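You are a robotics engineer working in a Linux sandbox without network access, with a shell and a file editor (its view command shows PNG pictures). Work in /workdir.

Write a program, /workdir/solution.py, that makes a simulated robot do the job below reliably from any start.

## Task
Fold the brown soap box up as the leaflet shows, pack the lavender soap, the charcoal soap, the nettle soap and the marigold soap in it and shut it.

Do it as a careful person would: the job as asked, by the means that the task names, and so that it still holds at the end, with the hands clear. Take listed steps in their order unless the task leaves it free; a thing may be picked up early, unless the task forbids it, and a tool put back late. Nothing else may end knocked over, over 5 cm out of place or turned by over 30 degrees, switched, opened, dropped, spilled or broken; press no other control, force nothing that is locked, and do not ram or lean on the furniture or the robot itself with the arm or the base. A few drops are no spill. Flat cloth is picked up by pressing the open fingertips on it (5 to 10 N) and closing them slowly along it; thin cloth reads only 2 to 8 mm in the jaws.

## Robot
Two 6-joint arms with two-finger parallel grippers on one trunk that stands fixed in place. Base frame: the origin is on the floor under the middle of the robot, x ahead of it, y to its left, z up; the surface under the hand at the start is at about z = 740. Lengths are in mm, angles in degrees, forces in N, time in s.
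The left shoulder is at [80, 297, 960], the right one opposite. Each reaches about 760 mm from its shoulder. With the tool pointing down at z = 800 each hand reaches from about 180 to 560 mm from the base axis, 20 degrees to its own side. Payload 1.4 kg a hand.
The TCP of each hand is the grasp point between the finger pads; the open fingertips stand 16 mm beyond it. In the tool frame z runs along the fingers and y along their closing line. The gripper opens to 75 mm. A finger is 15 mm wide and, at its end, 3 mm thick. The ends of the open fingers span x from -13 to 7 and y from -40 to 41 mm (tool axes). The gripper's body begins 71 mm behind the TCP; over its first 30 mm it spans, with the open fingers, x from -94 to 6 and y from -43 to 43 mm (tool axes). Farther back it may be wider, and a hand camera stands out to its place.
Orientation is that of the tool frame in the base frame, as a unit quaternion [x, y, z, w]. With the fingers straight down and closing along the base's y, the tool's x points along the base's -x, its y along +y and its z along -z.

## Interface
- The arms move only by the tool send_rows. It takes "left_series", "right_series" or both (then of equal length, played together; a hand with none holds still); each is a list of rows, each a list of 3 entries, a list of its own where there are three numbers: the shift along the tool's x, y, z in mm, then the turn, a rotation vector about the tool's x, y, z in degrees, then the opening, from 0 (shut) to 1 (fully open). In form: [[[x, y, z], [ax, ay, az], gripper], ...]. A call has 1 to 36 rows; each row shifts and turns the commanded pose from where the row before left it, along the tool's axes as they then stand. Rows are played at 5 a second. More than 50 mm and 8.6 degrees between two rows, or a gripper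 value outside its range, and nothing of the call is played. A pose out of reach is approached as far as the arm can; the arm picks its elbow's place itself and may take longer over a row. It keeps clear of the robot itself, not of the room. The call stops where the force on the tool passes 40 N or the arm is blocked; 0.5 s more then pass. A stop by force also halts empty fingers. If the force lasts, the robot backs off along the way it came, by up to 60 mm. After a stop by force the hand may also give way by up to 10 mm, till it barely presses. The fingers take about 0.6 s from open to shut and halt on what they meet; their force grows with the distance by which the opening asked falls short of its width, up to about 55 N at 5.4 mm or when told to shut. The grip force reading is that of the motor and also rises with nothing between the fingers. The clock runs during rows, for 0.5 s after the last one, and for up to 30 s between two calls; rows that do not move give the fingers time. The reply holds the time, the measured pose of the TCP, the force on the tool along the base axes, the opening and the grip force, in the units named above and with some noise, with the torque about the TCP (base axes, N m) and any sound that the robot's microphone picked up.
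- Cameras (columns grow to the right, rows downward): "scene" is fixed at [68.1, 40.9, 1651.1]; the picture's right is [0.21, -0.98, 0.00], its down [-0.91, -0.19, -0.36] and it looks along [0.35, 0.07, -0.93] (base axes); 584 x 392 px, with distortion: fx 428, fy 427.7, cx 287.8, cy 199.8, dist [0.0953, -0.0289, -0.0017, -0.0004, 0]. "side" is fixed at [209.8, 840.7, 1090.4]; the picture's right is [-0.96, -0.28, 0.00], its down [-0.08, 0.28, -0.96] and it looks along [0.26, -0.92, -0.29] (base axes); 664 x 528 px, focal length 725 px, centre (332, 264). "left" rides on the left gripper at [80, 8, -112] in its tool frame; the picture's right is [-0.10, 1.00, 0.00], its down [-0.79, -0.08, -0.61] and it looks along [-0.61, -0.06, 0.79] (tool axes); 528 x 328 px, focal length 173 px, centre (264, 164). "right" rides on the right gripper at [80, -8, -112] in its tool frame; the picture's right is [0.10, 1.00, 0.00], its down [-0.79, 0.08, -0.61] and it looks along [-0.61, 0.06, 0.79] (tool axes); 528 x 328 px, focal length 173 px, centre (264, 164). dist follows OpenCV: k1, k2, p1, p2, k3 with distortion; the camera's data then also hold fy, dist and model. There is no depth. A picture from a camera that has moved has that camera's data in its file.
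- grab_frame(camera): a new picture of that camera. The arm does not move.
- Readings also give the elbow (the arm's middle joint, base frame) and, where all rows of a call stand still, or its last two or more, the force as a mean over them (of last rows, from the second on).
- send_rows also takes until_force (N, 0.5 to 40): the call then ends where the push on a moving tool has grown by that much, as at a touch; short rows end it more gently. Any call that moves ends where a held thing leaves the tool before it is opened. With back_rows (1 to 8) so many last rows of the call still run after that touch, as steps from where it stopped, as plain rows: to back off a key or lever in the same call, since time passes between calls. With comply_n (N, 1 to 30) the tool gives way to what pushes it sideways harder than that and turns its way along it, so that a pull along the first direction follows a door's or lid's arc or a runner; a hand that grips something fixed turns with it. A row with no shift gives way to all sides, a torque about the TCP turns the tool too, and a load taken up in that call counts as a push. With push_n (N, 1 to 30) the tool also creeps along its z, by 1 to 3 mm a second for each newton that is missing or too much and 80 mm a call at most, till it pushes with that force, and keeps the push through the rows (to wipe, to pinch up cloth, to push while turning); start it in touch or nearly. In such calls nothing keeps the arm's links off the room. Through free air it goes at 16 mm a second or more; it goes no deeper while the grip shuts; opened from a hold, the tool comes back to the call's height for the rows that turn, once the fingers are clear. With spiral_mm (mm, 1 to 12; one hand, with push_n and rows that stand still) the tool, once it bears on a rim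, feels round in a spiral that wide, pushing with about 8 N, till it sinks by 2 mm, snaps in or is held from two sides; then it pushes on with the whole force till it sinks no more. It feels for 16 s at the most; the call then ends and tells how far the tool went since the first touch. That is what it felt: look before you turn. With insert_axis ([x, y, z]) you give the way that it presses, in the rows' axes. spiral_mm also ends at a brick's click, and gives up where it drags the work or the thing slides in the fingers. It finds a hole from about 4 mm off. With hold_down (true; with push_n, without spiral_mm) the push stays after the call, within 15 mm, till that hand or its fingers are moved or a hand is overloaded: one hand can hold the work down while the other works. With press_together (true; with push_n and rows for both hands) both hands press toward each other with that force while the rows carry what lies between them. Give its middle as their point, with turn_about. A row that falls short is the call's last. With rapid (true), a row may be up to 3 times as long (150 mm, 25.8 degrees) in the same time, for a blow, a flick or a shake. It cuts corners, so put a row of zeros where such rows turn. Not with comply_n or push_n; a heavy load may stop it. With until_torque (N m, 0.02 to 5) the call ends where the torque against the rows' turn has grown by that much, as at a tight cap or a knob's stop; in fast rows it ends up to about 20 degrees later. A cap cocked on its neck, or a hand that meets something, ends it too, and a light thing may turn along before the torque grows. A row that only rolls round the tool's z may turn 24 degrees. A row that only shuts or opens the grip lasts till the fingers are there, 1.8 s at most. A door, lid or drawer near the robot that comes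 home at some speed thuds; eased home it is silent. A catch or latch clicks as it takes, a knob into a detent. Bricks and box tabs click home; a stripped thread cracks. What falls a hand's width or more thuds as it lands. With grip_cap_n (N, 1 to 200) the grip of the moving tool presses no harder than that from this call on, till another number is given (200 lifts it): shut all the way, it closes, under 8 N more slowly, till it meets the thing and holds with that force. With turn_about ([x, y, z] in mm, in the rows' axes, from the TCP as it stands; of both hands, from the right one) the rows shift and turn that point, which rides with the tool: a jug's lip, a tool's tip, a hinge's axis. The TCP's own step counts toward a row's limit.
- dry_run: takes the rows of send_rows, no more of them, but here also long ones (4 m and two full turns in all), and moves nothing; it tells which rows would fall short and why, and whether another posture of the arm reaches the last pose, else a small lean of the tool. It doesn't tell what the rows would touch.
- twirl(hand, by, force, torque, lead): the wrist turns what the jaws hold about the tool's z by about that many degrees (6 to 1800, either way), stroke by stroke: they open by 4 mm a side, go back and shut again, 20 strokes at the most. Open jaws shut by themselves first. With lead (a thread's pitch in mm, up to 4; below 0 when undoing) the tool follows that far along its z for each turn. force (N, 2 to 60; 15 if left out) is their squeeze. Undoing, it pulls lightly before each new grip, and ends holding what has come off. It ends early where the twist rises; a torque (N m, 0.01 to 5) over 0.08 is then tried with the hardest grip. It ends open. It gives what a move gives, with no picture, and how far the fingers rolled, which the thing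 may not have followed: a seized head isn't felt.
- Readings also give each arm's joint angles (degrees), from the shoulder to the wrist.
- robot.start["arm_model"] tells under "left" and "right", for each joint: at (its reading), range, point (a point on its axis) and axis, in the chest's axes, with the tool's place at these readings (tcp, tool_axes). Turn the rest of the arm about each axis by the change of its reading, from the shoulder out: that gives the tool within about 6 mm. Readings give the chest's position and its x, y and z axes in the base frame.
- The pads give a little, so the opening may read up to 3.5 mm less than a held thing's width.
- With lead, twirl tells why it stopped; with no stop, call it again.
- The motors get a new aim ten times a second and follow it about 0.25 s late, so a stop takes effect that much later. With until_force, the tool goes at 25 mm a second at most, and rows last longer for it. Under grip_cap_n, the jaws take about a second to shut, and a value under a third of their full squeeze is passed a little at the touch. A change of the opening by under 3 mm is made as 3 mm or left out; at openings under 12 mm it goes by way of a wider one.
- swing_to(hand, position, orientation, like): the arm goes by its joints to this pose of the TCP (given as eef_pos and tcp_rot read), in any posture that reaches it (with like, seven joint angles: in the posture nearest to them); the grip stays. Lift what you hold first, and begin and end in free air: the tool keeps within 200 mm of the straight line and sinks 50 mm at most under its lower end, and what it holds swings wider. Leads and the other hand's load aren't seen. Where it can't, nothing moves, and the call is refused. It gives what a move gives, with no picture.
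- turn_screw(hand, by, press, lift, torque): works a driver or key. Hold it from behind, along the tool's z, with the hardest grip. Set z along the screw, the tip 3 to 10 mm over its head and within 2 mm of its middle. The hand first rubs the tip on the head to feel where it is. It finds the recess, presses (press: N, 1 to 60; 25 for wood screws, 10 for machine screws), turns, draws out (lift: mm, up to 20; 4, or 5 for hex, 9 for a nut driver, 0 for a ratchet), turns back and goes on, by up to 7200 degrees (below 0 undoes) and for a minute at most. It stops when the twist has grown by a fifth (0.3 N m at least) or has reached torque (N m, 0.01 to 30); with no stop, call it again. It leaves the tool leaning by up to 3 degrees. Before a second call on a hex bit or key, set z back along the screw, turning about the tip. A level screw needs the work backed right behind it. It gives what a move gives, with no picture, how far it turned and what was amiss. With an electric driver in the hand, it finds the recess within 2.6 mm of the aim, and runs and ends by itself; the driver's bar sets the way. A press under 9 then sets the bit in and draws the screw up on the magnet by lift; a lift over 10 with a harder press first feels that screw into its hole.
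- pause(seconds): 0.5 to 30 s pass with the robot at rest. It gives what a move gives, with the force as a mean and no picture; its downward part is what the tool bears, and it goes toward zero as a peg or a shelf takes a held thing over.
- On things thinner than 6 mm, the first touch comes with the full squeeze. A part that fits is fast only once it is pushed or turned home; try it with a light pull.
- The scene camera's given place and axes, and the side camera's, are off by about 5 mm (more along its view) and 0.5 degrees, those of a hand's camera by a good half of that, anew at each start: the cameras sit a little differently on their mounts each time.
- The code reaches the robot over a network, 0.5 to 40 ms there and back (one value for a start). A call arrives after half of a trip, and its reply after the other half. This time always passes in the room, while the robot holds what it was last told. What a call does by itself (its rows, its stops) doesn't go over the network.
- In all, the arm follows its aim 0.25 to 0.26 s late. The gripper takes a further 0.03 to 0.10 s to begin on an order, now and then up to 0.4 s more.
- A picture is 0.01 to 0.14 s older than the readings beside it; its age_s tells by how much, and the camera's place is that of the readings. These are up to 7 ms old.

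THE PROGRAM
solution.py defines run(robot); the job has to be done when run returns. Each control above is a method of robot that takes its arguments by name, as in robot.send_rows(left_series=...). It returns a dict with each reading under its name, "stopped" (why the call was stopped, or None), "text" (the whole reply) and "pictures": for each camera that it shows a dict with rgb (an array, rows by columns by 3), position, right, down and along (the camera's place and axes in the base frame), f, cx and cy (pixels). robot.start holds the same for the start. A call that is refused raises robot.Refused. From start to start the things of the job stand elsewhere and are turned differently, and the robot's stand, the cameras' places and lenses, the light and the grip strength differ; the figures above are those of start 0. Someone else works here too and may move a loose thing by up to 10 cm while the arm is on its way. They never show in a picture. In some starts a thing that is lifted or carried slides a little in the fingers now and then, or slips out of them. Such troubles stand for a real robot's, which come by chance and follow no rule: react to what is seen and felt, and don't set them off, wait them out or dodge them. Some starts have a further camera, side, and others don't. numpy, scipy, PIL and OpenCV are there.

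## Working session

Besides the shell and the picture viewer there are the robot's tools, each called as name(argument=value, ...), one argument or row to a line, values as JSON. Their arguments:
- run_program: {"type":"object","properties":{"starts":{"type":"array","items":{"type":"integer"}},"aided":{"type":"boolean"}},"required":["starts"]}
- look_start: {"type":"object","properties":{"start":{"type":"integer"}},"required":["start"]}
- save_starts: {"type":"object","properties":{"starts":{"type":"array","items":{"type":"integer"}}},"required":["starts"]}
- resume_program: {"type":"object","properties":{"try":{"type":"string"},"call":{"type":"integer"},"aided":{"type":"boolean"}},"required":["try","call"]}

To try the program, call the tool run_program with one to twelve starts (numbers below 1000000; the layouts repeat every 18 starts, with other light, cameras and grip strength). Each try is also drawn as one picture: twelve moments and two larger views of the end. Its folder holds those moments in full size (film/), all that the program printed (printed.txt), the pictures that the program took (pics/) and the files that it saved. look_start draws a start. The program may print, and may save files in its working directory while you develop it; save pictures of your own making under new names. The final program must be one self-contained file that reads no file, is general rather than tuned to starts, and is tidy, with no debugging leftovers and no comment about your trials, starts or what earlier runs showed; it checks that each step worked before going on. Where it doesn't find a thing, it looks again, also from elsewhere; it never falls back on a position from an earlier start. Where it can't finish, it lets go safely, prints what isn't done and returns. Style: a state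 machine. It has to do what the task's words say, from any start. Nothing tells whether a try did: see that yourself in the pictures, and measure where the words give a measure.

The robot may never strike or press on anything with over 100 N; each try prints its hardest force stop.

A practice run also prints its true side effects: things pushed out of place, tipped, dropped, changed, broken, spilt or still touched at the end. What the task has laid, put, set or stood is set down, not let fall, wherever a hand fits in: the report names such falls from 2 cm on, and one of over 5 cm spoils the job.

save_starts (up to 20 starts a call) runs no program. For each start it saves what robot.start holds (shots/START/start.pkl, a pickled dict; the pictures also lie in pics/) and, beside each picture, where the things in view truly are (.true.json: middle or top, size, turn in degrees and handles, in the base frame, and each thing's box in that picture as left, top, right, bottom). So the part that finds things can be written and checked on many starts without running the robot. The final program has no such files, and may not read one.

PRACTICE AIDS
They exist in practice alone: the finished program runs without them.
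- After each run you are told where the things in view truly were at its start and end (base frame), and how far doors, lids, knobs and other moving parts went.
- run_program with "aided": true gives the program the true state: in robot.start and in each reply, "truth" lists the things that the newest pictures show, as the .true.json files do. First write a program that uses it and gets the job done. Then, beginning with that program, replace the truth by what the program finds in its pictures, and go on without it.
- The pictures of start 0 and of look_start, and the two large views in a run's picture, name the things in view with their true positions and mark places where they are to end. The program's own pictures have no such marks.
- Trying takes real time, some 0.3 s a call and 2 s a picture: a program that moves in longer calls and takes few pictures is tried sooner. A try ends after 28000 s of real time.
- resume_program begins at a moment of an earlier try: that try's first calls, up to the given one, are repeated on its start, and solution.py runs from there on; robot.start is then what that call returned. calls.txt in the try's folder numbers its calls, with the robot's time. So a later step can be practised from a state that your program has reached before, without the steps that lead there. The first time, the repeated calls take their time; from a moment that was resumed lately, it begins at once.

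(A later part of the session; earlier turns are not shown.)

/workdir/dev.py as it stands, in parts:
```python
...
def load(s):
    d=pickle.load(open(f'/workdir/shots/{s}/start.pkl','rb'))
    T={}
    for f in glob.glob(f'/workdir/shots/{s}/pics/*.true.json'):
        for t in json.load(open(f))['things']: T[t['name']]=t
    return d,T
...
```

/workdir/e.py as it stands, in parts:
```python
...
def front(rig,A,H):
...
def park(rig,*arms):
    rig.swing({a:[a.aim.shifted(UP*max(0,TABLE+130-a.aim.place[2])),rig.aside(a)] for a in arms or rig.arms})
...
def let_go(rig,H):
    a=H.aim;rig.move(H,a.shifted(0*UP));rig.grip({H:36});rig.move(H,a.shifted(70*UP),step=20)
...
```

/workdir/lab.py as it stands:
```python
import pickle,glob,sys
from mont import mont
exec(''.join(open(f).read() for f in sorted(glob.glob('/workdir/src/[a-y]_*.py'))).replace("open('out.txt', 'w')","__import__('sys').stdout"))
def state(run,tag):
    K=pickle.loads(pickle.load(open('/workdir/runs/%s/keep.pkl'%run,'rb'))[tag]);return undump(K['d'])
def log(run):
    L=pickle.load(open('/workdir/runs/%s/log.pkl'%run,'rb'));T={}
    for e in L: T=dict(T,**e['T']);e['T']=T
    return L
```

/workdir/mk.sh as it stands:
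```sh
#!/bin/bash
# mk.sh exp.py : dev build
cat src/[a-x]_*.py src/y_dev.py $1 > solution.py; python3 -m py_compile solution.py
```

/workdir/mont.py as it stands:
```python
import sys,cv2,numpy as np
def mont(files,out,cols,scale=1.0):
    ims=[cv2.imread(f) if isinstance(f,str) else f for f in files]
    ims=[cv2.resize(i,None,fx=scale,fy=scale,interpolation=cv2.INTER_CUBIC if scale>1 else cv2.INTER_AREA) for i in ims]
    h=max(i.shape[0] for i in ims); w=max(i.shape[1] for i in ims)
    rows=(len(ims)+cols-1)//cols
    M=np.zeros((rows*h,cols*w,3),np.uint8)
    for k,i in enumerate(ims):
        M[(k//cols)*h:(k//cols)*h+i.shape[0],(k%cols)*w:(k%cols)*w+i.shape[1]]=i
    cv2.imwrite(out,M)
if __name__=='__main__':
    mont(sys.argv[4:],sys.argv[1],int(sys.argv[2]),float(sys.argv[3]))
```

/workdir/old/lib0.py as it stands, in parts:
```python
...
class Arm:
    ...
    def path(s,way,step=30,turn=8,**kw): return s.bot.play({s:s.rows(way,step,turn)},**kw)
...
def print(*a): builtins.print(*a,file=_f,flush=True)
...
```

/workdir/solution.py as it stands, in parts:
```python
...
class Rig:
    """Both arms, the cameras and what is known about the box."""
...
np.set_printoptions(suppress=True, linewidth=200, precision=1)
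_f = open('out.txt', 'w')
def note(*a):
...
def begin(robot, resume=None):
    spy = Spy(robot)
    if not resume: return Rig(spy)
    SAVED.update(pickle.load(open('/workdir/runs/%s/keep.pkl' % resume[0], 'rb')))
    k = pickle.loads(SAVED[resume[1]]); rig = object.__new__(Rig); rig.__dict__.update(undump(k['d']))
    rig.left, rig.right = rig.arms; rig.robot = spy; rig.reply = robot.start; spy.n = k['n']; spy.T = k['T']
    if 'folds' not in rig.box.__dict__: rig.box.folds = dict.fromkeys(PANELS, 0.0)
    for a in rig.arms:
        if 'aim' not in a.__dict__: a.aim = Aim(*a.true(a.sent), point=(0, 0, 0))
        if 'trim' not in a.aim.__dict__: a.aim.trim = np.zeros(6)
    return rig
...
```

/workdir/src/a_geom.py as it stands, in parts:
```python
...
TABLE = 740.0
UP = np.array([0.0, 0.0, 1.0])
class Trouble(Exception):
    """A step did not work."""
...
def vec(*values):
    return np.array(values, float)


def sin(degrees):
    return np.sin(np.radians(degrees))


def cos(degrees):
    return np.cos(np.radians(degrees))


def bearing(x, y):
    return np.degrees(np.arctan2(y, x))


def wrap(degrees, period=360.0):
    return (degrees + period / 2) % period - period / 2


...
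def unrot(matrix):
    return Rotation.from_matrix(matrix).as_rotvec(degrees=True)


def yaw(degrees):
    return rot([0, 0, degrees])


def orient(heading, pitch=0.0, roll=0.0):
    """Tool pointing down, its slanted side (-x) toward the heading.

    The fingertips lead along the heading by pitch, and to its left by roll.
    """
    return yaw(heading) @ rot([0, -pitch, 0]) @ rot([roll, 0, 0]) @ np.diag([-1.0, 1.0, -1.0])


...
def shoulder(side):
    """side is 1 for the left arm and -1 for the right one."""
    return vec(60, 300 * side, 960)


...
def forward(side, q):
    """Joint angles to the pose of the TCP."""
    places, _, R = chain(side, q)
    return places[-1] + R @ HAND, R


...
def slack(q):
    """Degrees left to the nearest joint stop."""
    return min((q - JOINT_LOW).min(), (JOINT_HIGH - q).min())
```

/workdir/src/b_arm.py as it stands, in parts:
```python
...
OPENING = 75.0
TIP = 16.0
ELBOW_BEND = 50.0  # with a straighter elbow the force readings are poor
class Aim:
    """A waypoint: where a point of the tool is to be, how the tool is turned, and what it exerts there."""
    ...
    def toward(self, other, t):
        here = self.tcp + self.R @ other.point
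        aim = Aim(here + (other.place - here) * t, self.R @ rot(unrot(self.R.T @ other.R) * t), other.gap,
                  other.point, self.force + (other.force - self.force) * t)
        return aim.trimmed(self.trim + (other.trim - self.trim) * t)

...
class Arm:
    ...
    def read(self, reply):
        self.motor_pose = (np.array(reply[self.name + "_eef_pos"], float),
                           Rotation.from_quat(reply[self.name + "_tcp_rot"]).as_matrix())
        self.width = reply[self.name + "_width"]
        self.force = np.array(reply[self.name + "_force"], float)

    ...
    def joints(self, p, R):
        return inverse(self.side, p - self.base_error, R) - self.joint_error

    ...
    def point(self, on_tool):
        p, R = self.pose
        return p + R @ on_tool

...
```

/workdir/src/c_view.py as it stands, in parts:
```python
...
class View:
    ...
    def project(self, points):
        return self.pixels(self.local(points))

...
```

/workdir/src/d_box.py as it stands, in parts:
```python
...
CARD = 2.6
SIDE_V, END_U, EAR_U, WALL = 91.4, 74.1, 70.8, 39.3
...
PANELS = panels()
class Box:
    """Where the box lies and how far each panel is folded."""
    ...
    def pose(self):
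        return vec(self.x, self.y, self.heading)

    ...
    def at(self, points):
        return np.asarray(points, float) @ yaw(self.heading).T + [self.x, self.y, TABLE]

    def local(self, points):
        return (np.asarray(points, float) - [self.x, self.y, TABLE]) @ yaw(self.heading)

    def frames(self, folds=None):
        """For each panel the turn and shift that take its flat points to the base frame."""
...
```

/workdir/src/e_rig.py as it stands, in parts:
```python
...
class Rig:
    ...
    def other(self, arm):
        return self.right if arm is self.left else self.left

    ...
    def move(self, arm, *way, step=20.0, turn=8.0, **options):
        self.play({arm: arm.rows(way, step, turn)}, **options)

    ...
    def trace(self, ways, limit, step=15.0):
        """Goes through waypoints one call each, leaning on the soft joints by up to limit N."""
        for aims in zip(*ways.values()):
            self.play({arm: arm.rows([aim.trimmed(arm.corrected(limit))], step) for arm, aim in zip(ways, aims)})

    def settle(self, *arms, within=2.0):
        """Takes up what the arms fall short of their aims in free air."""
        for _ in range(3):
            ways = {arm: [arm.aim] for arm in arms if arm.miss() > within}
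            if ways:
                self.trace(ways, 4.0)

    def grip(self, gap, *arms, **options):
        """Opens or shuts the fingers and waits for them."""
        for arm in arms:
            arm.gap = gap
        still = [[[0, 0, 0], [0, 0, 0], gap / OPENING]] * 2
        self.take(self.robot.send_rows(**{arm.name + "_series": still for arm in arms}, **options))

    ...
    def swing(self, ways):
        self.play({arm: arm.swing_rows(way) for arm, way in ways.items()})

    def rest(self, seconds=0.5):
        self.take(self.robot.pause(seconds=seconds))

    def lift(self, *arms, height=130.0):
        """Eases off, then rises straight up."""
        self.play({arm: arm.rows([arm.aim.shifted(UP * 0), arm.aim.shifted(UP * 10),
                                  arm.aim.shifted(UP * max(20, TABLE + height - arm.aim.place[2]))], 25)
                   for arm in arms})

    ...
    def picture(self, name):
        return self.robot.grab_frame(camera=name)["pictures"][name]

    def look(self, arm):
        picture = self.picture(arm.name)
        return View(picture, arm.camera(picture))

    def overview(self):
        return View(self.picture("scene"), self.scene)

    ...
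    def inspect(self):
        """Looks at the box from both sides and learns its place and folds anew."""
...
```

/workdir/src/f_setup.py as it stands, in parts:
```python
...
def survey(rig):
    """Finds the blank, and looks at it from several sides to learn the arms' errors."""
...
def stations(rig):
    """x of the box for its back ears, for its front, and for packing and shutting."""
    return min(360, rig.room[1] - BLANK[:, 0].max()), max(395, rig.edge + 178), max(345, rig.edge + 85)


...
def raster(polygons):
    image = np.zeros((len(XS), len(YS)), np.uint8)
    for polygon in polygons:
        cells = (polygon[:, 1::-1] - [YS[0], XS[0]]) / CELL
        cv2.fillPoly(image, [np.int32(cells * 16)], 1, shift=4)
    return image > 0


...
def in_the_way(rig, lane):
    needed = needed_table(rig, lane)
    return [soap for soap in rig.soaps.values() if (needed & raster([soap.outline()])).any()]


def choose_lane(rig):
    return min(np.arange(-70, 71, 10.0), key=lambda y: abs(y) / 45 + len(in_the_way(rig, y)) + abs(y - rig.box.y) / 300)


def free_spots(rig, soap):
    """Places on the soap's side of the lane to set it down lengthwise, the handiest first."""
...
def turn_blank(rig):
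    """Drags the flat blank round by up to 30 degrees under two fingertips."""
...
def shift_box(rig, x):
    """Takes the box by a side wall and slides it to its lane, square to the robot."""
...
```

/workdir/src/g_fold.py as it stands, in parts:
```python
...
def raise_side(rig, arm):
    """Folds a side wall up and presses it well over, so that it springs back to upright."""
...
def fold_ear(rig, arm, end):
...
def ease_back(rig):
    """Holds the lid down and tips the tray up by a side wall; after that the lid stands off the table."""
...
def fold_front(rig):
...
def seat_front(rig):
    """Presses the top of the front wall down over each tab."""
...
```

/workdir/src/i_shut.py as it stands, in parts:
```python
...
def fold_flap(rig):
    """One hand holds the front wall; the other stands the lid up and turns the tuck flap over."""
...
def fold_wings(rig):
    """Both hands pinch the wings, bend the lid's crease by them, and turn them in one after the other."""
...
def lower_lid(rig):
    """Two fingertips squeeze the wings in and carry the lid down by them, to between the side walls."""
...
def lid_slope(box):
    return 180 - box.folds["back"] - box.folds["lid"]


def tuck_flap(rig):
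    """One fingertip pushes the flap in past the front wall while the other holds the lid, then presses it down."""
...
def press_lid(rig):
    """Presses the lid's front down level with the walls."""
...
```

View /workdir/v/a.png

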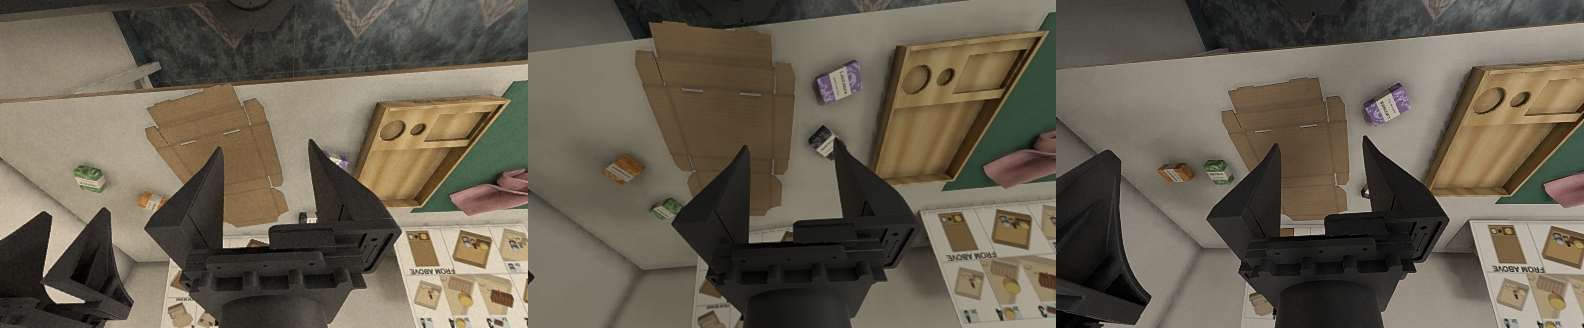

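```bash
cd /workdir; cat > /tmp/r.py <<'E'
import sys; sys.path.insert(0,'/workdir')
from lab import *
import dev
for s in range(18):
    d,T=dev.load(s); t=T.get('gift crate'); print(s,t and (t['centre'],t['size'],t['yaw'],t.get('foot_top_z')))
E
python3 /tmp/r.py; grep -n "dry_run" -B3 -A8 old/e*.py | head -60; grep -h -i "fall short\|falls short\|would" runs/022*/printed.txt runs/022*/out.txt | head -5
```

```text
0 None
1 None
2 ([358.0, 300.0, 756.0], [200.0, 290.0, 32.0], -90.0, [740.0, 772.0])
3 None
4 None
5 None
6 None
7 ([308.0, 450.0, 756.0], [200.0, 290.0, 32.0], -90.0, [740.0, 772.0])
8 None
9 None
10 None
11 None
12 None
13 None
14 None
15 None
16 None
17 None
old/e4.py-4-    park={L:(np.array([300,330,940.]),orient(0,10)),R:(np.array([300,-330,940.]),orient(0,10))}
old/e4.py-5-    b.play({a:a.rows([park[a]],45) for a in(L,R)})
old/e4.py-6-    b.look('scene','park');o,al=b.frame()
old/e4.py:7:    r=robot.dry_run(right_series=[[[0,0,10],[0,0,0],1]]);print(r.keys(),r['text'])
old/e4.py-8-    def dry(a,way):
old/e4.py-9-        ser=[];p,Rr=a.cp,a.cR
old/e4.py-10-        for q,Q in way:
old/e4.py-11-            ser.append([(Rr.T@(np.array(q)-p)).tolist(),Rot.from_matrix(Rr.T@Q).as_rotvec(degrees=True).tolist(),0.]);p,Rr=np.array(q,float),Q
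old/e4.py:12:        print(robot.dry_run(**{a.side+'_series':ser})['text'][:600])
old/e4.py-13-    dry(R,[([330,-100,800],orient(0))]+[([x,-100,800],orient(0)) for x in range(300,150,-5)])
old/e4.py-14-    dry(R,[([330,-100,760],orient(90))]+[([x,-100,760],orient(90)) for x in range(300,150,-5)])
old/e4.py-15-    dry(R,[([330,-100,840],orient(90))]+[([x,-100,840],orient(90)) for x in range(300,150,-5)])
old/e4.py-16-    dry(R,[([330,-100,980],orient(90)),([160,-100,980],orient(90))]+[([160,-100,z],orient(90)) for z in range(970,850,-5)])
old/e4.py-17-    for a in(L,R):
old/e4.py-18-        sg=1 if a is L else -1;k=0;last=park[a]
old/e4.py-19-        while k<14:
old/e4.py-20-            Q=orient(-sg*rng.uniform(-20,100),rng.uniform(-15,30),rng.uniform(-30,30))
--
old/e7.py-23-                while hi-lo>8:
old/e7.py-24-                    x=(lo+hi)/2;aim=Aim((x,-60,z),orient(*o),0);p0,R0=a.sent
old/e7.py-25-                    mid=Aim((400,-60,z),orient(*o),0)
old/e7.py:26:                    r=rig.robot.dry_run(right_series=[[(R0.T@(mid.tcp-p0)).tolist(),unrot(R0.T@aim.R).tolist(),0],[(aim.R.T@(aim.tcp-mid.tcp)).tolist(),[0,0,0],0]])
old/e7.py-27-                    if 'every row is in reach' in r['text']: hi=x
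old/e7.py-28-                    else: lo=x
old/e7.py-29-                out.append(round(hi))
old/e7.py-30-            note(o,out)
```

```bash
cd /workdir; df -h . | tail -1; du -sh runs; ls runs/068_start9 runs/068_start9/pics | head -40; python3 - <<'E'
import pickle
L=pickle.load(open('/workdir/runs/068_start9/log.pkl','rb')); print([(e['n'],e['cam']) for e in L][:8]); print({k:(v if k!='rgb' else v.shape) for k,v in L[0]['pic'].items()})
E
head -5 runs/068_start9/calls.txt | cut -c1-200; tail -3 runs/068_start9/calls.txt | cut -c1-200
```

```text
/dev/vda        252G  2.9G   79G   4% /
1.3G	runs
runs/068_start9:
calls.txt
film
film.png
keep.pkl
log.pkl
out.txt
pics
printed.txt
solution.py

runs/068_start9/pics:
648_left.json
648_left.png
649_right.json
649_right.png
655_right.json
655_right.png
657_right.json
657_right.png
658_side.json
658_side.png
660_side.json
660_side.png
662_right.json
662_right.png
663_side.json
663_side.png
665_right.json
665_right.png
666_side.json
666_side.png
668_right.json
668_right.png
669_side.json
669_side.png
671_right.json
671_right.png
672_side.json
672_side.png
[(583, 'left'), (584, 'right'), (590, 'right'), (592, 'right'), (593, 'side'), (595, 'side'), (597, 'right'), (598, 'side')]
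{'position': array([330.2, 127.7, 952.8]), 'right': array([ 0.2492,  0.9013, -0.3541]), 'down': array([0.7521, 0.0503, 0.6571]), 'along': array([ 0.6101, -0.4301, -0.6654]), 'f': 173.0, 'cx': 264.0, 'cy': 164.0, 'age_s': 0.028, 'rgb': (328, 528, 3)}
1 1.8 s send_rows
2 1.8 s grab_frame
3 4.4 s send_rows
4 5.5 s pause
5 5.5 s grab_frame
636 664.4 s pause
637 664.4 s grab_frame
638 664.5 s grab_frame
```

```bash
cd /workdir; cat > src/h_soap.py <<'E'


# ---------------------------------------------------------------- carrying the soaps

SLOTS = [(36, 43), (36, -43), (-24, 43), (-24, -43)]  # u and v; the soaps lie crosswise
GRASP, CARRY = 11.0, 54.0  # the fingertips over a held soap's underside, and that over the table on its way
HAND_HULL = np.array([(0, 41, 16), (0, -41, 16), (6, 62, -60), (6, -62, -60), (-94, 43, -71), (-94, -43, -71),
                      (100, 0, -112)], float)


def grasp(soap, turn, pitch, height=0.0, gap=None, force=(0, 0, 0)):
    return Aim((soap.x, soap.y, TABLE + soap.floor + GRASP + height), orient(soap.heading + turn, pitch), gap,
               force=force)


def handy(arm, soap, turn, pitch):
    """Whether the hand gets round the soap so, clear of the joints' stops and of the robot's own front."""
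    for height in (0, CARRY):
        aim = grasp(soap, turn, pitch, height)
        q = arm.joints(aim.tcp, aim.R)
        p, R = forward(arm.side, q)
        hull = p + HAND_HULL @ R.T
        if slack(q) < 7.5 or q[2] < ELBOW_BEND + 1 or ((hull[:, 0] < SHELF + 28) & (hull[:, 2] < 852)).any():
            return False
    return True


def plan_carry(rig, soap, goals, turns):
    """The handiest arm, goal, turns of the hand against the soap at both ends, and pitch; or None."""
    plans = []
    for arm in rig.arms:
        far = np.hypot(*(vec(soap.x, soap.y) - shoulder(arm.side)[:2])) / 10
        for turn, awkward in turns:
            for pitch in range(0, 43, 6):
                if handy(arm, soap, turn, pitch):
                    ends = ((rank, goal, turn + flip) for rank, goal in enumerate(goals) for flip in (0, 180))
                    rank, goal, last = next((end for end in ends if handy(arm, *end[1:], pitch)), (0, None, 0))
                    if goal:
                        plans.append((far + awkward + pitch + 7 * rank, (arm, goal, turn, last, pitch)))
    return min(plans, key=lambda plan: plan[0])[1] if plans else None


def pick_soap(rig, arm, soap, turn, pitch):
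    """Looks at the soap from just above and takes it; gives up if it no longer lies where it was seen."""
    rig.swing({arm: [grasp(soap, turn, pitch, 75, OPENING)]})
    rig.rest()
    seen = fit_soap(rig.look(arm), soap)
    if not seen or np.hypot(seen.x - soap.x, seen.y - soap.y) > 22 or abs(wrap(seen.heading - soap.heading)) > 14:
        rig.park(arm)
        return False
    soap.x, soap.y, soap.heading = seen.x, seen.y, seen.heading
    width = SOAP[0] if abs(sin(turn)) > 0.7 else SOAP[1] / abs(cos(turn))
    rig.move(arm, grasp(soap, turn, pitch, 28, min(OPENING, width + (10 if soap.floor else 17))))
    rig.settle(arm, within=1.2)
    rig.trace({arm: [grasp(soap, turn, pitch, 12), grasp(soap, turn, pitch)]}, 4)
    if arm.point(vec(0, 0, TIP))[2] > arm.aim.place[2] + 7:
        raise Trouble("a finger landed on the %s soap" % soap.name)
    rig.grip(0, arm, grip_cap_n=25)
    if abs(arm.width - width) > 9:
        raise Trouble("the %s soap is not in the fingers" % soap.name)
    rig.move(arm, grasp(soap, turn, pitch, CARRY, 0))
    return True


def bring_soap(rig, arm, start, goal, turn, pitch):
    """Carries the held soap round the lid and lowers it; tells whether it came down all the way."""
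    box, way = rig.box, [grasp(goal, turn, pitch, CARRY)]
    (u0, v0, _), (u1, v1, _) = (box.local((soap.x, soap.y, 0)) for soap in (start, goal))
    if max(u0, u1) > 60 and min(abs(v0), abs(v1)) < 100:
        beside = box.at((min(u0, u1), 185 * np.sign(max(v0, v1, key=abs)), GRASP + CARRY))
        way.insert(0, Aim(beside, arm.aim.toward(way[0], 0.6).R))
    rig.move(arm, *way, step=25)
    rig.settle(arm, within=1.2)
    rig.trace({arm: [grasp(goal, turn, pitch, 30), grasp(goal, turn, pitch, 14),
                     grasp(goal, turn, pitch, force=-2 * UP)]}, 3)
    return arm.point(vec(0, 0, TIP))[2] < arm.aim.place[2] + 9


def carry_soap(rig, soap, plan):
    arm, goal, turn, last, pitch = plan
    if not pick_soap(rig, arm, soap, turn, pitch):
        return
    if not bring_soap(rig, arm, soap, goal, last, pitch):
        rig.move(arm, grasp(goal, last, pitch, CARRY))
        bring_soap(rig, arm, goal, soap, turn, pitch)
        goal = soap
    rig.grip(min(OPENING, arm.width + 9), arm, grip_cap_n=200)
    rig.soaps[soap.name] = goal
    rig.lift(arm, height=110)
    rig.park(arm)


def put_aside(rig, soap):
    """Takes a soap in whatever way it can be had and sets it down lengthwise on a free, handy spot."""
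    goals = [Soap(soap.name, x, y, 0.0) for x, y in free_spots(rig, soap)[:200:5]]
    turns = [(turn + flip, awkward) for flip in (0, 180)
             for turn, awkward in ((0, 0), (15, 20), (-15, 20), (90, 28), (28, 40), (-28, 40))]
    plan = plan_carry(rig, soap, goals, turns)
    if not plan:
        raise Trouble("the %s soap cannot be reached" % soap.name)
    carry_soap(rig, soap, plan)


def slot(rig, name, u, v):
    return Soap(name, *rig.box.at((u, v, 0))[:2], rig.box.heading + 90, CARD)


def is_packed(rig, soap):
    """Whether the soap lies flat in a slot, clear of the wings and the flap that are to come down."""
    corners = rig.box.local(soap.outline())
    return (corners[:, 0].min() > -59 and abs(corners[:, 1]).max() < 83.5
            and any((abs(corners.mean(0)[:2] - place) < (8, 9)).all() for place in SLOTS)
            and abs(wrap(soap.heading - rig.box.heading - 90, 180)) < 12)


def pack_soap(rig, soap):
    """Puts the soap in a free slot, or first somewhere handier."""
    others = raster([other.outline() for other in rig.soaps.values() if other is not soap])
    slots = [slot(rig, soap.name, *place) for place in SLOTS]
    free = [goal for goal in slots if not (others & raster([goal.outline(-4)])).any()]
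    side = np.sign(rig.box.local((soap.x, soap.y, 0))[1])
    free.sort(key=lambda goal: np.sign(rig.box.local((goal.x, goal.y, 0))[1]) != side)
    plan = plan_carry(rig, soap, free, [(0, 0), (180, 0)])
    if plan:
        carry_soap(rig, soap, plan)
    else:
        put_aside(rig, soap)
E
cat > src/d_soap.py <<'E'


# ---------------------------------------------------------------- the soaps

SOAP = vec(68, 46, 24)
SOAP_NAMES = ("lavender", "charcoal", "nettle", "marigold")


class Soap:
    """A bar of soap lying flat; floor is the height of its underside over the table."""

    def __init__(self, name, x, y, heading, floor=0.0):
        self.name, self.x, self.y, self.heading, self.floor = name, x, y, heading, floor

    def outline(self, margin=0.0):
        corners = np.array([(1, 1, 0), (1, -1, 0), (-1, -1, 0), (-1, 1, 0)]) * (SOAP / 2 + margin)
        return corners @ yaw(self.heading).T + [self.x, self.y, TABLE + self.floor]
E
cat > src/j_main.py <<'E'


# ---------------------------------------------------------------- the states
# Each state looks at what is known, does one thing about it and comes round again to check that,
# or names the next state.

def locate_soaps(rig):
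    """Finds all four soaps: from above, and where that does not show them, with the hand cameras."""
    found = find_soaps(rig, [rig.overview()])
    for x, y in ((None, None), (400, 230), (470, 120), (330, 120)):
        for arm in rig.arms:
            if len(found) < len(SOAP_NAMES):
                if x:
                    rig.swing({arm: [Aim((x, y * arm.side, TABLE + 190), orient(-25 * arm.side, 35), OPENING)]})
                    rig.rest()
                found = {**find_soaps(rig, [rig.look(arm), rig.overview()]), **found}
                rig.park(arm)
    if len(found) < len(SOAP_NAMES):
        raise Trouble("not all soaps are to be seen")
    rig.soaps = found


def on_station(rig, x):
    """Whether the box stands at x on its lane; if not, clears the way or takes it there."""
    if (abs(rig.box.pose - (x, rig.lane, 0)) < (16, 22, 6)).all():
        return True
    shift_box(rig, x)
    rig.inspect()
    return False


def surveying(rig):
    survey(rig)
    locate_soaps(rig)
    rig.lane = choose_lane(rig)
    return clearing


def clearing(rig):
    for soap in in_the_way(rig, rig.lane):
        put_aside(rig, soap)
        locate_soaps(rig)
        return clearing
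    rig.inspect()
    return turning


def turning(rig):
    if abs(rig.box.heading) <= SKEW:
        return raising_sides
    turn_blank(rig)
    rig.inspect()
    return turning


def raising_sides(rig):
    for arm in rig.arms:
        if rig.box.folds[arm.name + " side"] < 76:
            raise_side(rig, arm)
            rig.inspect()
            return raising_sides
    return folding_back_ears


def folding_back_ears(rig):
    for arm in rig.arms:
        if rig.box.folds[arm.name + " back ear"] < 78:
            if on_station(rig, stations(rig)[0]):
                fold_ear(rig, arm, 1)
                rig.inspect()
            return folding_back_ears
    return easing_back


def easing_back(rig):
    if rig.box.folds["back"] + rig.box.folds["lid"] / 2 > 16:
        return folding_front_ears
    ease_back(rig)
    rig.inspect()
    return easing_back


def folding_front_ears(rig):
    for arm in rig.arms:
        if rig.box.folds[arm.name + " front ear"] < 72:
            if on_station(rig, stations(rig)[1]):
                fold_ear(rig, arm, -1)
                rig.inspect()
            return folding_front_ears
    return folding_front


def folding_front(rig):
    folds = rig.box.folds
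    if folds["front"] > 80 and folds["top"] + folds["inner"] > 165:
        seat_front(rig)
        rig.inspect()
        return packing
    if on_station(rig, stations(rig)[1]):
        fold_front(rig)
        rig.inspect()
    return folding_front


def packing(rig):
    if not on_station(rig, stations(rig)[2]):
        return packing
    locate_soaps(rig)
    loose = [soap for soap in rig.soaps.values() if not is_packed(rig, soap)]
    if not loose:
        return folding_flap
    pack_soap(rig, min(loose, key=lambda soap: np.hypot(soap.x - rig.box.x, soap.y - rig.box.y)))
    rig.inspect()
    return packing


def folding_flap(rig):
    if rig.box.folds["flap"] > 42:
        return folding_wings
    if on_station(rig, stations(rig)[2]):
        fold_flap(rig)
        rig.inspect()
    return folding_flap


def folding_wings(rig):
    if min(rig.box.folds["left wing"], rig.box.folds["right wing"]) > 42:
        return lowering_lid
    if on_station(rig, stations(rig)[2]):
        fold_wings(rig)
        rig.inspect()
    return folding_wings


def lowering_lid(rig):
    if lid_slope(rig.box) < 32:
        return tucking
    if on_station(rig, stations(rig)[2]):
        lower_lid(rig)
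        rig.inspect()
    return lowering_lid


def tucking(rig):
    slope = lid_slope(rig.box)
    if slope > 32:
        return lowering_lid
    if slope < 3 and rig.box.folds["flap"] > 70:
        return None
    if slope < 12 and rig.box.folds["flap"] > 70:
        press_lid(rig)
    else:
        tuck_flap(rig)
    rig.inspect()
    return tucking


def recover(rig):
    """After a step has gone wrong: lets go, and looks at what has become of the box."""
    for _ in range(2):
        try:
            rig.let_go()
            if rig.lane is not None:
                rig.inspect()
            return
        except (Trouble, rig.robot.Refused) as trouble:
            print("while letting go:", trouble)


def run(robot):
    rig, state, visits = Rig(robot), surveying, {}
    while state:
        visits[state] = visits.get(state, 0) + 1
        if visits[state] > (14 if state in (clearing, packing) else 8):
            print("Not done: gave up while %s." % state.__name__.replace("_", " "))
            return
        try:
            state = state(rig)
        except (Trouble, robot.Refused) as trouble:
            print("%s: %s" % (state.__name__.replace("_", " "), trouble))
            recover(rig)
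    print("The box is folded, packed and shut.")
E
cat > src/y_dev.py <<'E'

# ---- dev hooks
import pickle, builtins, copy, time
np.set_printoptions(suppress=True, linewidth=200, precision=1)
_f = open('out.txt', 'w')
def note(*a):
    builtins.print(*[round(float(x), 2) if isinstance(x, (float, np.floating)) else x for x in a], file=_f, flush=True)
def print(*a): note('##', *a)
class Abort(BaseException): pass
DEV = dict(truth_box=True, truth_soap=True, stop=None, visits=4, troubles=4, verbose=False, resume=None)
class Spy:
    def __init__(s, robot):
        s.robot = robot; s.start = robot.start; s.Refused = robot.Refused; s.n = 0; s.T = {}; s.when = {}; s.seen = []; s.log = []; s.rig = None; s.tag = ''; s.truth(robot.start)
    def truth(s, r):
        if r.get('truth') is not None and r.get('pictures'):
            s.seen = []
            for t in r['truth']:
                k = t['name'].replace('brown soap box', '').strip() or 'box'; s.T[k] = t; s.seen.append(k); s.when[k] = s.n
    def __getattr__(s, name):
        def call(**kw):
            try: r = getattr(s.robot, name)(**kw)
            finally: s.n += 1
            s.truth(r)
            if name == 'grab_frame':
                c = kw['camera']; p = dict(r['pictures'][c]); p['rgb'] = cv2.imencode('.png', p['rgb'])[1]; g = s.rig
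                s.log.append(dict(n=s.n, cam=c, pic=p, T=dict(s.T), when=dict(s.when), seen=list(s.seen), tag=s.tag, box=dump(g.box), unsure=dict(g.unsure),
                                  arms=dump(g.arms), scene=g.scene, soaps=dump(g.soaps)))
            elif name != 'dry_run':
                extra = [l for l in r['text'].split('\n') if not l.startswith(('t:', 'left_', 'right_', 'chest', 'left joints allow', 'right joints allow', 'stops so far'))]
                if extra or r['stopped']: note('   !', s.n, r['stopped'], extra)
            return r
        return call
SAVED = {}; TOLD = {}
def keep(rig, tag):
    spy = rig.robot; d = {k: v for k, v in rig.__dict__.items() if k not in ('robot', 'reply')}
    SAVED[spy.n] = pickle.dumps(dict(n=spy.n, T=spy.T, when=spy.when, d=dump(d), state=tag))
def dump(x):
    if isinstance(x, (Arm, Box, Aim, Soap)): return ('@', type(x).__name__, {k: dump(v) for k, v in x.__dict__.items()})
    if isinstance(x, dict): return {k: dump(v) for k, v in x.items()}
    if isinstance(x, list): return [dump(v) for v in x]
    return copy.deepcopy(x)
def undump(x):
    if isinstance(x, tuple) and len(x) == 3 and isinstance(x[0], str) and x[0] == '@':
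        o = object.__new__(globals()[x[1]]); o.__dict__.update(undump(x[2])); return o
    if isinstance(x, dict): return {k: undump(v) for k, v in x.items()}
    if isinstance(x, list): return [undump(v) for v in x]
    return x
def begin(robot, resume=None):
    spy = Spy(robot)
    if not resume: spy.rig = Rig(spy); return spy.rig, surveying
    SAVED.update({n: v for n, v in pickle.load(open('/workdir/runs/%s/keep.pkl' % resume[0], 'rb')).items() if n <= resume[1]})
    k = pickle.loads(SAVED[resume[1]]); rig = object.__new__(Rig); rig.__dict__.update(undump(k['d']))
    rig.left, rig.right = rig.arms; rig.robot = spy; rig.reply = robot.start; spy.n = k['n']; spy.T = k['T']; spy.when = k['when']; spy.rig = rig
    return rig, globals()[k['state']]
def finish(rig):
    pickle.dump(rig.robot.log, open('log.pkl', 'wb')); pickle.dump(SAVED, open('keep.pkl', 'wb'))
def say(rig, arm, tag=''):
    a = arm.aim; R1 = arm.pose[1]; b = rig.box; Q = yaw(-b.heading)
    note(' ', arm.name[0], rig.robot.n, 'aim', b.local(a.place), Q @ a.force if a.force.any() else '', 'tip', b.local(arm.point(a.point)), 'rot', Q @ unrot(R1 @ a.R.T), 'F', Q @ arm.force, 'w', arm.width, tag)
short = lambda k: ''.join(w[0] for w in k.split()).upper() if k != 'flap' else 'FL'
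def angles(rig, *cams):
    seen = set(); T = rig.robot.T
    for c in cams: rig.picture(c); seen |= set(rig.robot.seen)
    if 'box' not in T: return ''
    b = T['box']
    now = {short(k): '%.0f' % T[k]['now'] for k in sorted(seen) if 'now' in T[k]}
    if 'box' in seen: now['box'] = '%d,%d,%d/%d/%d' % (*b['centre'], wrap(b['yaw'] + 90), b['tilt'])
    out = ' '.join('%s=%s' % (k, v) for k, v in now.items() if v != TOLD.get(k, '0') and (v != '-0' or k in TOLD)); TOLD.update(now)
    return '[' + out + ']'
TNAME = {'front': 'front wall', 'top': 'wall top', 'inner': 'inner wall', 'back': 'back wall', 'lid': 'lid', 'flap': 'lid flap', 'left wing': 'left lid wing', 'right wing': 'right lid wing'}
def tpose(T):
    b = T['box']; return vec(b['centre'][0], b['centre'][1], wrap(b['yaw'] + 90))
def tback(T):
    l = T['lid']; p = tpose(T)
    return float(bearing((vec(*l['centre'][:2]) - p[:2]) @ vec(cos(p[2]), sin(p[2])) - END_U, l['centre'][2] - 741.3) - bearing(39.3 + 68.8 * cos(l['now']), 68.8 * sin(l['now'])))
def warp(off, x, y, h):
    a, b = off; d = b[2] - a[2]; return (*(b[:2] + yaw(d)[:2, :2] @ (vec(x, y) - a[:2])), wrap(h + d))
def tbox(T, off=None, when=None):
    box = Box(*(warp(off, *tpose(T)) if off else tpose(T)))
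    for k in PANELS:
        t = T.get(TNAME.get(k, k))
        if t and 'now' in t: box.folds[k] = t['now']
    if when and 'lid' in T and when.get('back wall', -9) < when['lid'] - 6: box.folds['back'] = tback(T)
    return box
def tell(box, old=None):
    return '%.0f,%.0f,%.1f ' % tuple(box.pose) + ' '.join('%s=%.0f' % (short(k), v) for k, v in box.folds.items() if abs(v - (old.folds[k] if old else 0)) > 1.5)
def overlay(view, box, scale=2, colour=(0, 255, 0)):
    im = cv2.resize(np.ascontiguousarray(view.picture['rgb'][..., ::-1]), None, fx=scale, fy=scale, interpolation=cv2.INTER_CUBIC)
    return wire(im, view, box, scale, colour)
def wire(im, view, box, scale, colour):
    F = box.frames()
    for k, (_, o, _, _) in PANELS.items():
        R, t = F[k]; P = np.c_[o, np.full(len(o), CARD / 2)] @ R.T + t
        if (view.local(P)[:, 2] > 10).all():
            cv2.polylines(im, [np.int32(((view.project(P) + .5) * scale - .5) * 16)], True, colour, 1, cv2.LINE_AA, 4)
    return im
def tsoap(rig, name):
    t = rig.robot.T[name + ' soap']; x, y, h = warp(rig.off, *t['centre'][:2], t['yaw'])
    return Soap(name, x, y, h, CARD if t['centre'][2] > 753.5 else 0.0)

def patch(rig):
    G = globals(); spy = rig.robot; real = {k: G.get(k) for k in ('survey', 'track', 'find_soaps', 'fit_soap')}; last = [None]
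    def survey_(rig):
        real['survey'](rig); note('survey', tell(rig.box), 'edge', rig.edge, 'room', np.round(rig.room), 'stations', np.round(stations(rig)))
        if 'box' in spy.T: rig.off = tpose(spy.T), rig.box.pose; note('off', rig.off[1] - rig.off[0])
    def track_(box, views, unsure):
        try:
            if not DEV['truth_box']: return real['track'](box, views, unsure)
            t = tbox(spy.T, rig.off, spy.when); box.x, box.y, box.heading = t.pose; box.folds.update(t.folds)
        finally:
            if 'box' in spy.T:
                t = tbox(spy.T, rig.off, spy.when); note('   T', tell(t, last[0]), 'tilt %d' % spy.T['box']['tilt'] if spy.T['box']['tilt'] else ''); last[0] = t
                if not DEV['truth_box']: note('   err', box.pose - t.pose, ' '.join('%s%+.0f' % (short(k), box.folds[k] - v) for k, v in t.folds.items() if abs(box.folds[k] - v) > 4))
            else: note('   B', tell(box, last[0])); last[0] = copy.deepcopy(box)
    def find_soaps_(rig, views):
        if DEV['truth_soap']: return {n: tsoap(rig, n) for n in SOAP_NAMES if spy.when.get(n + ' soap', -9) > spy.n - len(views)}
        return real['find_soaps'](rig, views)
    def fit_soap_(view, soap):
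        if not DEV['truth_soap']: return real['fit_soap'](view, soap)
        s = tsoap(rig, soap.name); s.heading = soap.heading + wrap(s.heading - soap.heading, 180); return s
    G.update(survey=survey_, track=track_, find_soaps=find_soaps_, fit_soap=fit_soap_)
    def traced(name):
        f = G[name]
        def g(rig, *a, **k):
            note(' >', name, spy.n, *[x.name if hasattr(x, 'name') else np.round(x) if isinstance(x, float) else '' if isinstance(x, tuple) else x for x in a]); spy.tag = name
            if name == 'carry_soap': p = a[1]; note('     ', p[0].name, '(%.0f,%.0f,%.0f)' % (a[0].x, a[0].y, a[0].heading), '->(%.0f,%.0f)' % (p[1].x, p[1].y), p[2:])
            try: return f(rig, *a, **k)
            except Trouble:
                for arm in rig.arms: say(rig, arm)
                if DEV.get('snap', True):
                    for c in ('left', 'right', 'side' if 'side' in spy.start['pictures'] else 'scene'): rig.picture(c)
                raise
        G[name] = g
    for n in ('turn_blank shift_box raise_side fold_ear ease_back fold_front seat_front carry_soap fold_flap fold_wings lower_lid tuck_flap press_lid').split(): traced(n)
    play = Rig.play
    def play_(self, plans, **o):
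        play(self, plans, **o)
        v = DEV['verbose']
        if v and spy.tag in v:
            for arm in plans: say(self, arm, angles(self, *v[spy.tag](arm)))
    Rig.play = play_

def run(robot):
    rig, state = begin(robot, DEV['resume']); patch(rig); visits = {}; troubles = 0; t0 = time.time()
    try:
        while state:
            name = state.__name__
            if name == DEV['stop']: break
            visits[name] = visits.get(name, 0) + 1; keep(rig, name)
            if visits[name] == 1: note('==', name, rig.robot.n)
            if visits[name] > DEV['visits'] + {'clearing': 4, 'packing': 6, 'turning': 2, 'raising_sides': 1, 'folding_back_ears': 2, 'folding_front_ears': 2}.get(name, 0): note('GAVE UP', name); return
            try: state = state(rig)
            except (Trouble, robot.Refused) as trouble:
                note('## TROUBLE', rig.robot.n, name, repr(trouble)[:200]); troubles += 1
                if troubles > DEV['troubles']: return
                recover(rig)
        note('END', rig.robot.n, 't', rig.reply['t'], 'real', time.time() - t0, 'clicks', rig.clicks)
    except Abort: note('ABORT')
    finally: finish(rig)
E
echo > e.py; ./mk.sh e.py; cat > lab.py <<'E'
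import pickle,glob,sys
from mont import mont
exec(''.join(open(f).read() for f in sorted(glob.glob('/workdir/src/[a-y]_*.py'))).replace("open('out.txt', 'w')","__import__('sys').stdout"))
print=builtins.print
def state(run,n):
    K=pickle.loads(pickle.load(open('/workdir/runs/%s/keep.pkl'%run,'rb'))[n]);return undump(K['d'])
def log(run):
    L=pickle.load(open('/workdir/runs/%s/log.pkl'%run,'rb'))
    for e in L:
        if e['pic']['rgb'].ndim<3: e['pic']['rgb']=cv2.imdecode(e['pic']['rgb'],1)
    return L
E
```

```text
(no output)
```

run_program(
  starts=[9,4,12],
  aided=true,
)

```text
start 9: the program ran to its end; ended at 380 s after 256 calls; force stops 0; side effects: none; picture: runs/069_start9/film.png
truly, at the start (base frame, mm): brown soap box middle [374.0, 34.0, 741.0], turned -86.0 degrees; lavender soap middle [606.0, 240.0, 752.0], turned -57.0 degrees; brown soap box inside top [376.0, 34.0, 743.0], turned -86.0 degrees; charcoal soap middle [328.0, 259.0, 752.0], turned 31.0 degrees; nettle soap middle [359.0, -174.0, 752.0], turned 147.0 degrees; marigold soap middle [561.0, -206.0, 752.0], turned 85.0 degrees; brown soap box right front ear middle [287.0, -84.0, 741.0], turned to 0.0 degrees (shut 90.0, open 0.0); brown soap box right side middle [382.0, -77.0, 741.0], turned to 0.0 degrees (shut 90.0, open 0.0); brown soap box left front ear middle [271.0, 138.0, 741.0], turned to 0.0 degrees (shut 90.0, open 0.0); brown soap box front wall middle [280.0, 27.0, 741.0], turned to -0.0 degrees (shut 90.0, open 0.0); brown soap box wall top middle [258.0, 25.0, 741.0], turned to -0.0 degrees (shut 90.0, open 0.0); brown soap box left side middle [366.0, 145.0, 741.0], turned to 0.0 degrees (shut 90.0, open 0.0); brown soap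 box inner wall middle [235.0, 24.0, 741.0], turned to -0.0 degrees (shut 90.0, open 0.0); brown soap box right back ear middle [475.0, -70.0, 741.0], turned to 0.0 degrees (shut 90.0, open 0.0); brown soap box back wall middle [467.0, 41.0, 741.0], turned to -0.0 degrees (shut 90.0, open 0.0); brown soap box left back ear middle [459.0, 151.0, 741.0], turned to 0.0 degrees (shut 90.0, open 0.0)
truly, at the end (base frame, mm): brown soap box middle [369.0, 16.0, 742.0], turned -89.0 degrees; lavender soap middle [606.0, 240.0, 752.0], turned -57.0 degrees; brown soap box inside top [371.0, 16.0, 743.0], turned -89.0 degrees; charcoal soap middle [328.0, 259.0, 752.0], turned 31.0 degrees; nettle soap middle [359.0, -173.0, 752.0], turned 180.0 degrees; marigold soap middle [561.0, -206.0, 752.0], turned 85.0 degrees; gift crate middle [408.0, 450.0, 756.0], turned -90.0 degrees; brown soap box left front ear middle [277.0, 122.0, 760.0], turned to -38.4 degrees (shut 90.0, open 0.0); brown soap box left side middle [367.0, 109.0, 761.0], turned to 86.9 degrees (shut 90.0, open 0.0); brown soap box right front ear middle [281.0, -93.0, 760.0], turned to -35.8 degrees (shut 90.0, open 0.0); brown soap box right side middle [371.0, -77.0, 761.0], turned to 84.9 degrees (shut 90.0, open 0.0); brown soap box left back ear middle [437.0, 88.0, 763.0], turned to 92.8 degrees (shut 90.0, open 0.0); brown soap box right back ear middle [440.0, -54.0, 763.0], turned to 93.7 degrees (shut 90.0, open 0.0); brown soap box front wall middle [275.0, 14.0, 742.0], turned to 0.0 degrees (shut 90.0, open 0.0); brown soap box wall top middle [253.0, 14.0, 742.0], turned to 0.0 degrees (shut 90.0, open 0.0); brown soap box inner wall middle [230.0, 13.0, 742.0], turned to 0.0 degrees (shut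 90.0, open 0.0)
truly, parts that move: brown soap box right front ear turns from 90 (shut) to 0 (open) degrees: 0 at the start, -52.9 to 0 on the way, -35.8 at the end; brown soap box right side turns from 90 (shut) to 0 (open) degrees: 0 at the start, 0 to 154.3 on the way, 84.9 at the end; brown soap box left front ear turns from 90 (shut) to 0 (open) degrees: 0 at the start, -78.7 to 0 on the way, -38.4 at the end; brown soap box front wall turns from 90 (shut) to 0 (open) degrees: -0 at the start, -0.5 to 0.2 on the way, 0 at the end; brown soap box wall top turns from 90 (shut) to 0 (open) degrees: -0 at the start, -0 to -0 on the way, 0 at the end; brown soap box left side turns from 90 (shut) to 0 (open) degrees: 0 at the start, 0 to 161 on the way, 86.9 at the end; brown soap box inner wall turns from 90 (shut) to 0 (open) degrees: -0 at the start, -0 to -0 on the way, 0 at the end; brown soap box right back ear turns from 90 (shut) to 0 (open) degrees: 0 at the start, -52.9 to 172.1 on the way, 93.7 at the end

start 4: the program ran to its end; ended at 191 s after 160 calls; force stops 0; side effects: none; picture: runs/069_start4/film.png
truly, at the start (base frame, mm): brown soap box middle [309.0, -66.0, 741.0], turned -86.0 degrees; lavender soap middle [281.0, 218.0, 752.0], turned 128.0 degrees; brown soap box inside top [311.0, -66.0, 743.0], turned -86.0 degrees; charcoal soap middle [523.0, 231.0, 752.0], turned 121.0 degrees; nettle soap middle [302.0, -234.0, 752.0], turned -14.0 degrees; marigold soap middle [414.0, -312.0, 752.0], turned 98.0 degrees; brown soap box left side middle [301.0, 45.0, 741.0], turned to 0.0 degrees (shut 90.0, open 0.0); brown soap box left front ear middle [207.0, 37.0, 741.0], turned to 0.0 degrees (shut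 90.0, open 0.0); brown soap box right side middle [318.0, -177.0, 741.0], turned to 0.0 degrees (shut 90.0, open 0.0); brown soap box right front ear middle [223.0, -184.0, 741.0], turned to 0.0 degrees (shut 90.0, open 0.0); brown soap box right back ear middle [410.0, -170.0, 741.0], turned to 0.0 degrees (shut 90.0, open 0.0); brown soap box left back ear middle [394.0, 51.0, 741.0], turned to 0.0 degrees (shut 90.0, open 0.0); brown soap box front wall middle [216.0, -73.0, 741.0], turned to -0.0 degrees (shut 90.0, open 0.0); brown soap box wall top middle [193.0, -75.0, 741.0], turned to 0.0 degrees (shut 90.0, open 0.0); brown soap box back wall middle [403.0, -59.0, 741.0], turned to -0.0 degrees (shut 90.0, open 0.0); brown soap box inner wall middle [171.0, -76.0, 741.0], turned to 0.0 degrees (shut 90.0, open 0.0)
truly, at the end (base frame, mm): brown soap box middle [287.0, -26.0, 741.0], turned -90.0 degrees; lavender soap middle [281.0, 218.0, 752.0], turned 128.0 degrees; brown soap box inside top [289.0, -26.0, 743.0], turned -90.0 degrees; charcoal soap middle [523.0, 231.0, 752.0], turned 121.0 degrees; nettle soap middle [486.0, -224.0, 752.0], turned 0.0 degrees; marigold soap middle [414.0, -312.0, 752.0], turned 98.0 degrees; gift crate middle [308.0, 400.0, 756.0], turned -90.0 degrees; brown soap box right side middle [287.0, -137.0, 742.0], turned to 0.1 degrees (shut 90.0, open 0.0); brown soap box right back ear middle [380.0, -137.0, 742.0], turned to 0.1 degrees (shut 90.0, open 0.0); brown soap box right front ear middle [192.0, -137.0, 742.0], turned to 0.1 degrees (shut 90.0, open 0.0); brown soap box left side middle [288.0, 67.0, 761.0], turned to 84.4 degrees (shut 90.0, open 0.0); brown soap box left front ear middle [197.0, 82.0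, 759.0], turned to -35.2 degrees (shut 90.0, open 0.0); brown soap box left back ear middle [377.0, 80.0, 759.0], turned to -35.2 degrees (shut 90.0, open 0.0); brown soap box right lid wing middle [472.0, -128.0, 742.0], turned to 0.0 degrees (shut 90.0, open 0.0); brown soap box left lid wing middle [472.0, 75.0, 742.0], turned to 0.0 degrees (shut 90.0, open 0.0); brown soap box back wall middle [381.0, -26.0, 741.0], turned to 0.0 degrees (shut 90.0, open 0.0)
truly, parts that move: brown soap box left side turns from 90 (shut) to 0 (open) degrees: 0 at the start, 0 to 152.1 on the way, 84.4 at the end; brown soap box left front ear turns from 90 (shut) to 0 (open) degrees: 0 at the start, -45.7 to 0 on the way, -35.2 at the end; brown soap box right side turns from 90 (shut) to 0 (open) degrees: 0 at the start, 0 to 0.1 on the way, 0.1 at the end; brown soap box right front ear turns from 90 (shut) to 0 (open) degrees: 0 at the start, 0 to 0.1 on the way, 0.1 at the end; brown soap box right back ear turns from 90 (shut) to 0 (open) degrees: 0 at the start, 0 to 0.1 on the way, 0.1 at the end; brown soap box left back ear turns from 90 (shut) to 0 (open) degrees: 0 at the start, -45.6 to 0.1 on the way, -35.2 at the end; brown soap box front wall turns from 90 (shut) to 0 (open) degrees: -0 at the start, -0 to 0.1 on the way, 0.1 at the end; brown soap box wall top turns from 90 (shut) to 0 (open) degrees: 0 at the start, 0 to 0 on the way, -0 at the end

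start 12: the program ran to its end; ended at 189 s after 172 calls; force stops 0; side effects: none; picture: runs/069_start12/film.png
truly, at the start (base frame, mm): brown soap box middle [403.0, 59.0, 741.0], turned -128.0 degrees; lavender soap middle [346.0, 275.0, 752.0], turned -130.0 degrees; brown soap box inside top [404.0, 57.0, 743.0], turned -128.0 degrees; charcoal soap middle [451.0, 239.0, 752.0], turned 179.0 degrees; nettle soap middle [301.0, -172.0, 752.0], turned -5.0 degrees; marigold soap middle [476.0, -278.0, 752.0], turned -13.0 degrees; brown soap box left front ear middle [397.0, 204.0, 741.0], turned to 0.0 degrees (shut 90.0, open 0.0); brown soap box right side middle [334.0, -29.0, 741.0], turned to 0.0 degrees (shut 90.0, open 0.0); brown soap box right back ear middle [407.0, -86.0, 741.0], turned to 0.0 degrees (shut 90.0, open 0.0); brown soap box front wall middle [329.0, 116.0, 741.0], turned to -0.0 degrees (shut 90.0, open 0.0); brown soap box wall top middle [311.0, 131.0, 741.0], turned to 0.0 degrees (shut 90.0, open 0.0); brown soap box inner wall middle [293.0, 144.0, 741.0], turned to 0.0 degrees (shut 90.0, open 0.0); brown soap box left side middle [471.0, 146.0, 741.0], turned to 0.0 degrees (shut 90.0, open 0.0); brown soap box right front ear middle [260.0, 30.0, 741.0], turned to 0.0 degrees (shut 90.0, open 0.0); brown soap box right lid wing middle [485.0, -136.0, 741.0], turned to 0.0 degrees (shut 90.0, open 0.0); brown soap box back wall middle [476.0, 1.0, 741.0], turned to -0.0 degrees (shut 90.0, open 0.0)
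truly, at the end (base frame, mm): brown soap box middle [386.0, 23.0, 741.0], turned -120.0 degrees; lavender soap middle [276.0, 289.0, 752.0], turned -180.0 degrees; brown soap box inside top [387.0, 22.0, 743.0], turned -120.0 degrees; charcoal soap middle [451.0, 239.0, 752.0], turned 179.0 degrees; nettle soap middle [301.0, -172.0, 752.0], turned -5.0 degrees; marigold soap middle [476.0, -278.0, 752.0], turned -13.0 degrees; gift crate middle [408.0, 450.0, 756.0], turned -90.0 degrees; brown soap box left front ear middle [360.0, 166.0, 742.0], turned to 0.0 degrees (shut 90.0, open 0.0); brown soap box inner wall middle [266.0, 93.0, 742.0], turned to -0.0 degrees (shut 90.0, open 0.0); brown soap box right back ear middle [410.0, -120.0, 742.0], turned to 0.2 degrees (shut 90.0, open 0.0); brown soap box wall top middle [285.0, 82.0, 742.0], turned to -0.0 degrees (shut 90.0, open 0.0); brown soap box front wall middle [305.0, 70.0, 742.0], turned to 0.0 degrees (shut 90.0, open 0.0); brown soap box right side middle [330.0, -73.0, 742.0], turned to 0.2 degrees (shut 90.0, open 0.0); brown soap box left side middle [442.0, 118.0, 742.0], turned to 0.3 degrees (shut 90.0, open 0.0); brown soap box right lid wing middle [494.0, -159.0, 742.0], turned to 0.0 degrees (shut 90.0, open 0.0); brown soap box right front ear middle [248.0, -25.0, 742.0], turned to 0.0 degrees (shut 90.0, open 0.0)
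truly, parts that move: brown soap box left front ear turns from 90 (shut) to 0 (open) degrees: 0 at the start, 0 to 0 on the way, 0 at the end; brown soap box right side turns from 90 (shut) to 0 (open) degrees: 0 at the start, 0 to 0.2 on the way, 0.2 at the end; brown soap box right back ear turns from 90 (shut) to 0 (open) degrees: 0 at the start, 0 to 0.2 on the way, 0.2 at the end; brown soap box front wall turns from 90 (shut) to 0 (open) degrees: -0 at the start, -0 to -0 on the way, 0 at the end; brown soap box wall top turns from 90 (shut) to 0 (open) degrees: 0 at the start, 0 to 0 on the way, -0 at the end; brown soap box inner wall turns from 90 (shut) to 0 (open) degrees: 0 at the start, 0 to 0 on the way, -0 at the end; brown soap box left side turns from 90 (shut) to 0 (open) degrees: 0 at the start, 0 to 0.3 on the way, 0.3 at the end; brown soap box right front ear turns from 90 (shut) to 0 (open) degrees: 0 at the start, 0 to 0 on the way, 0 at the end
```

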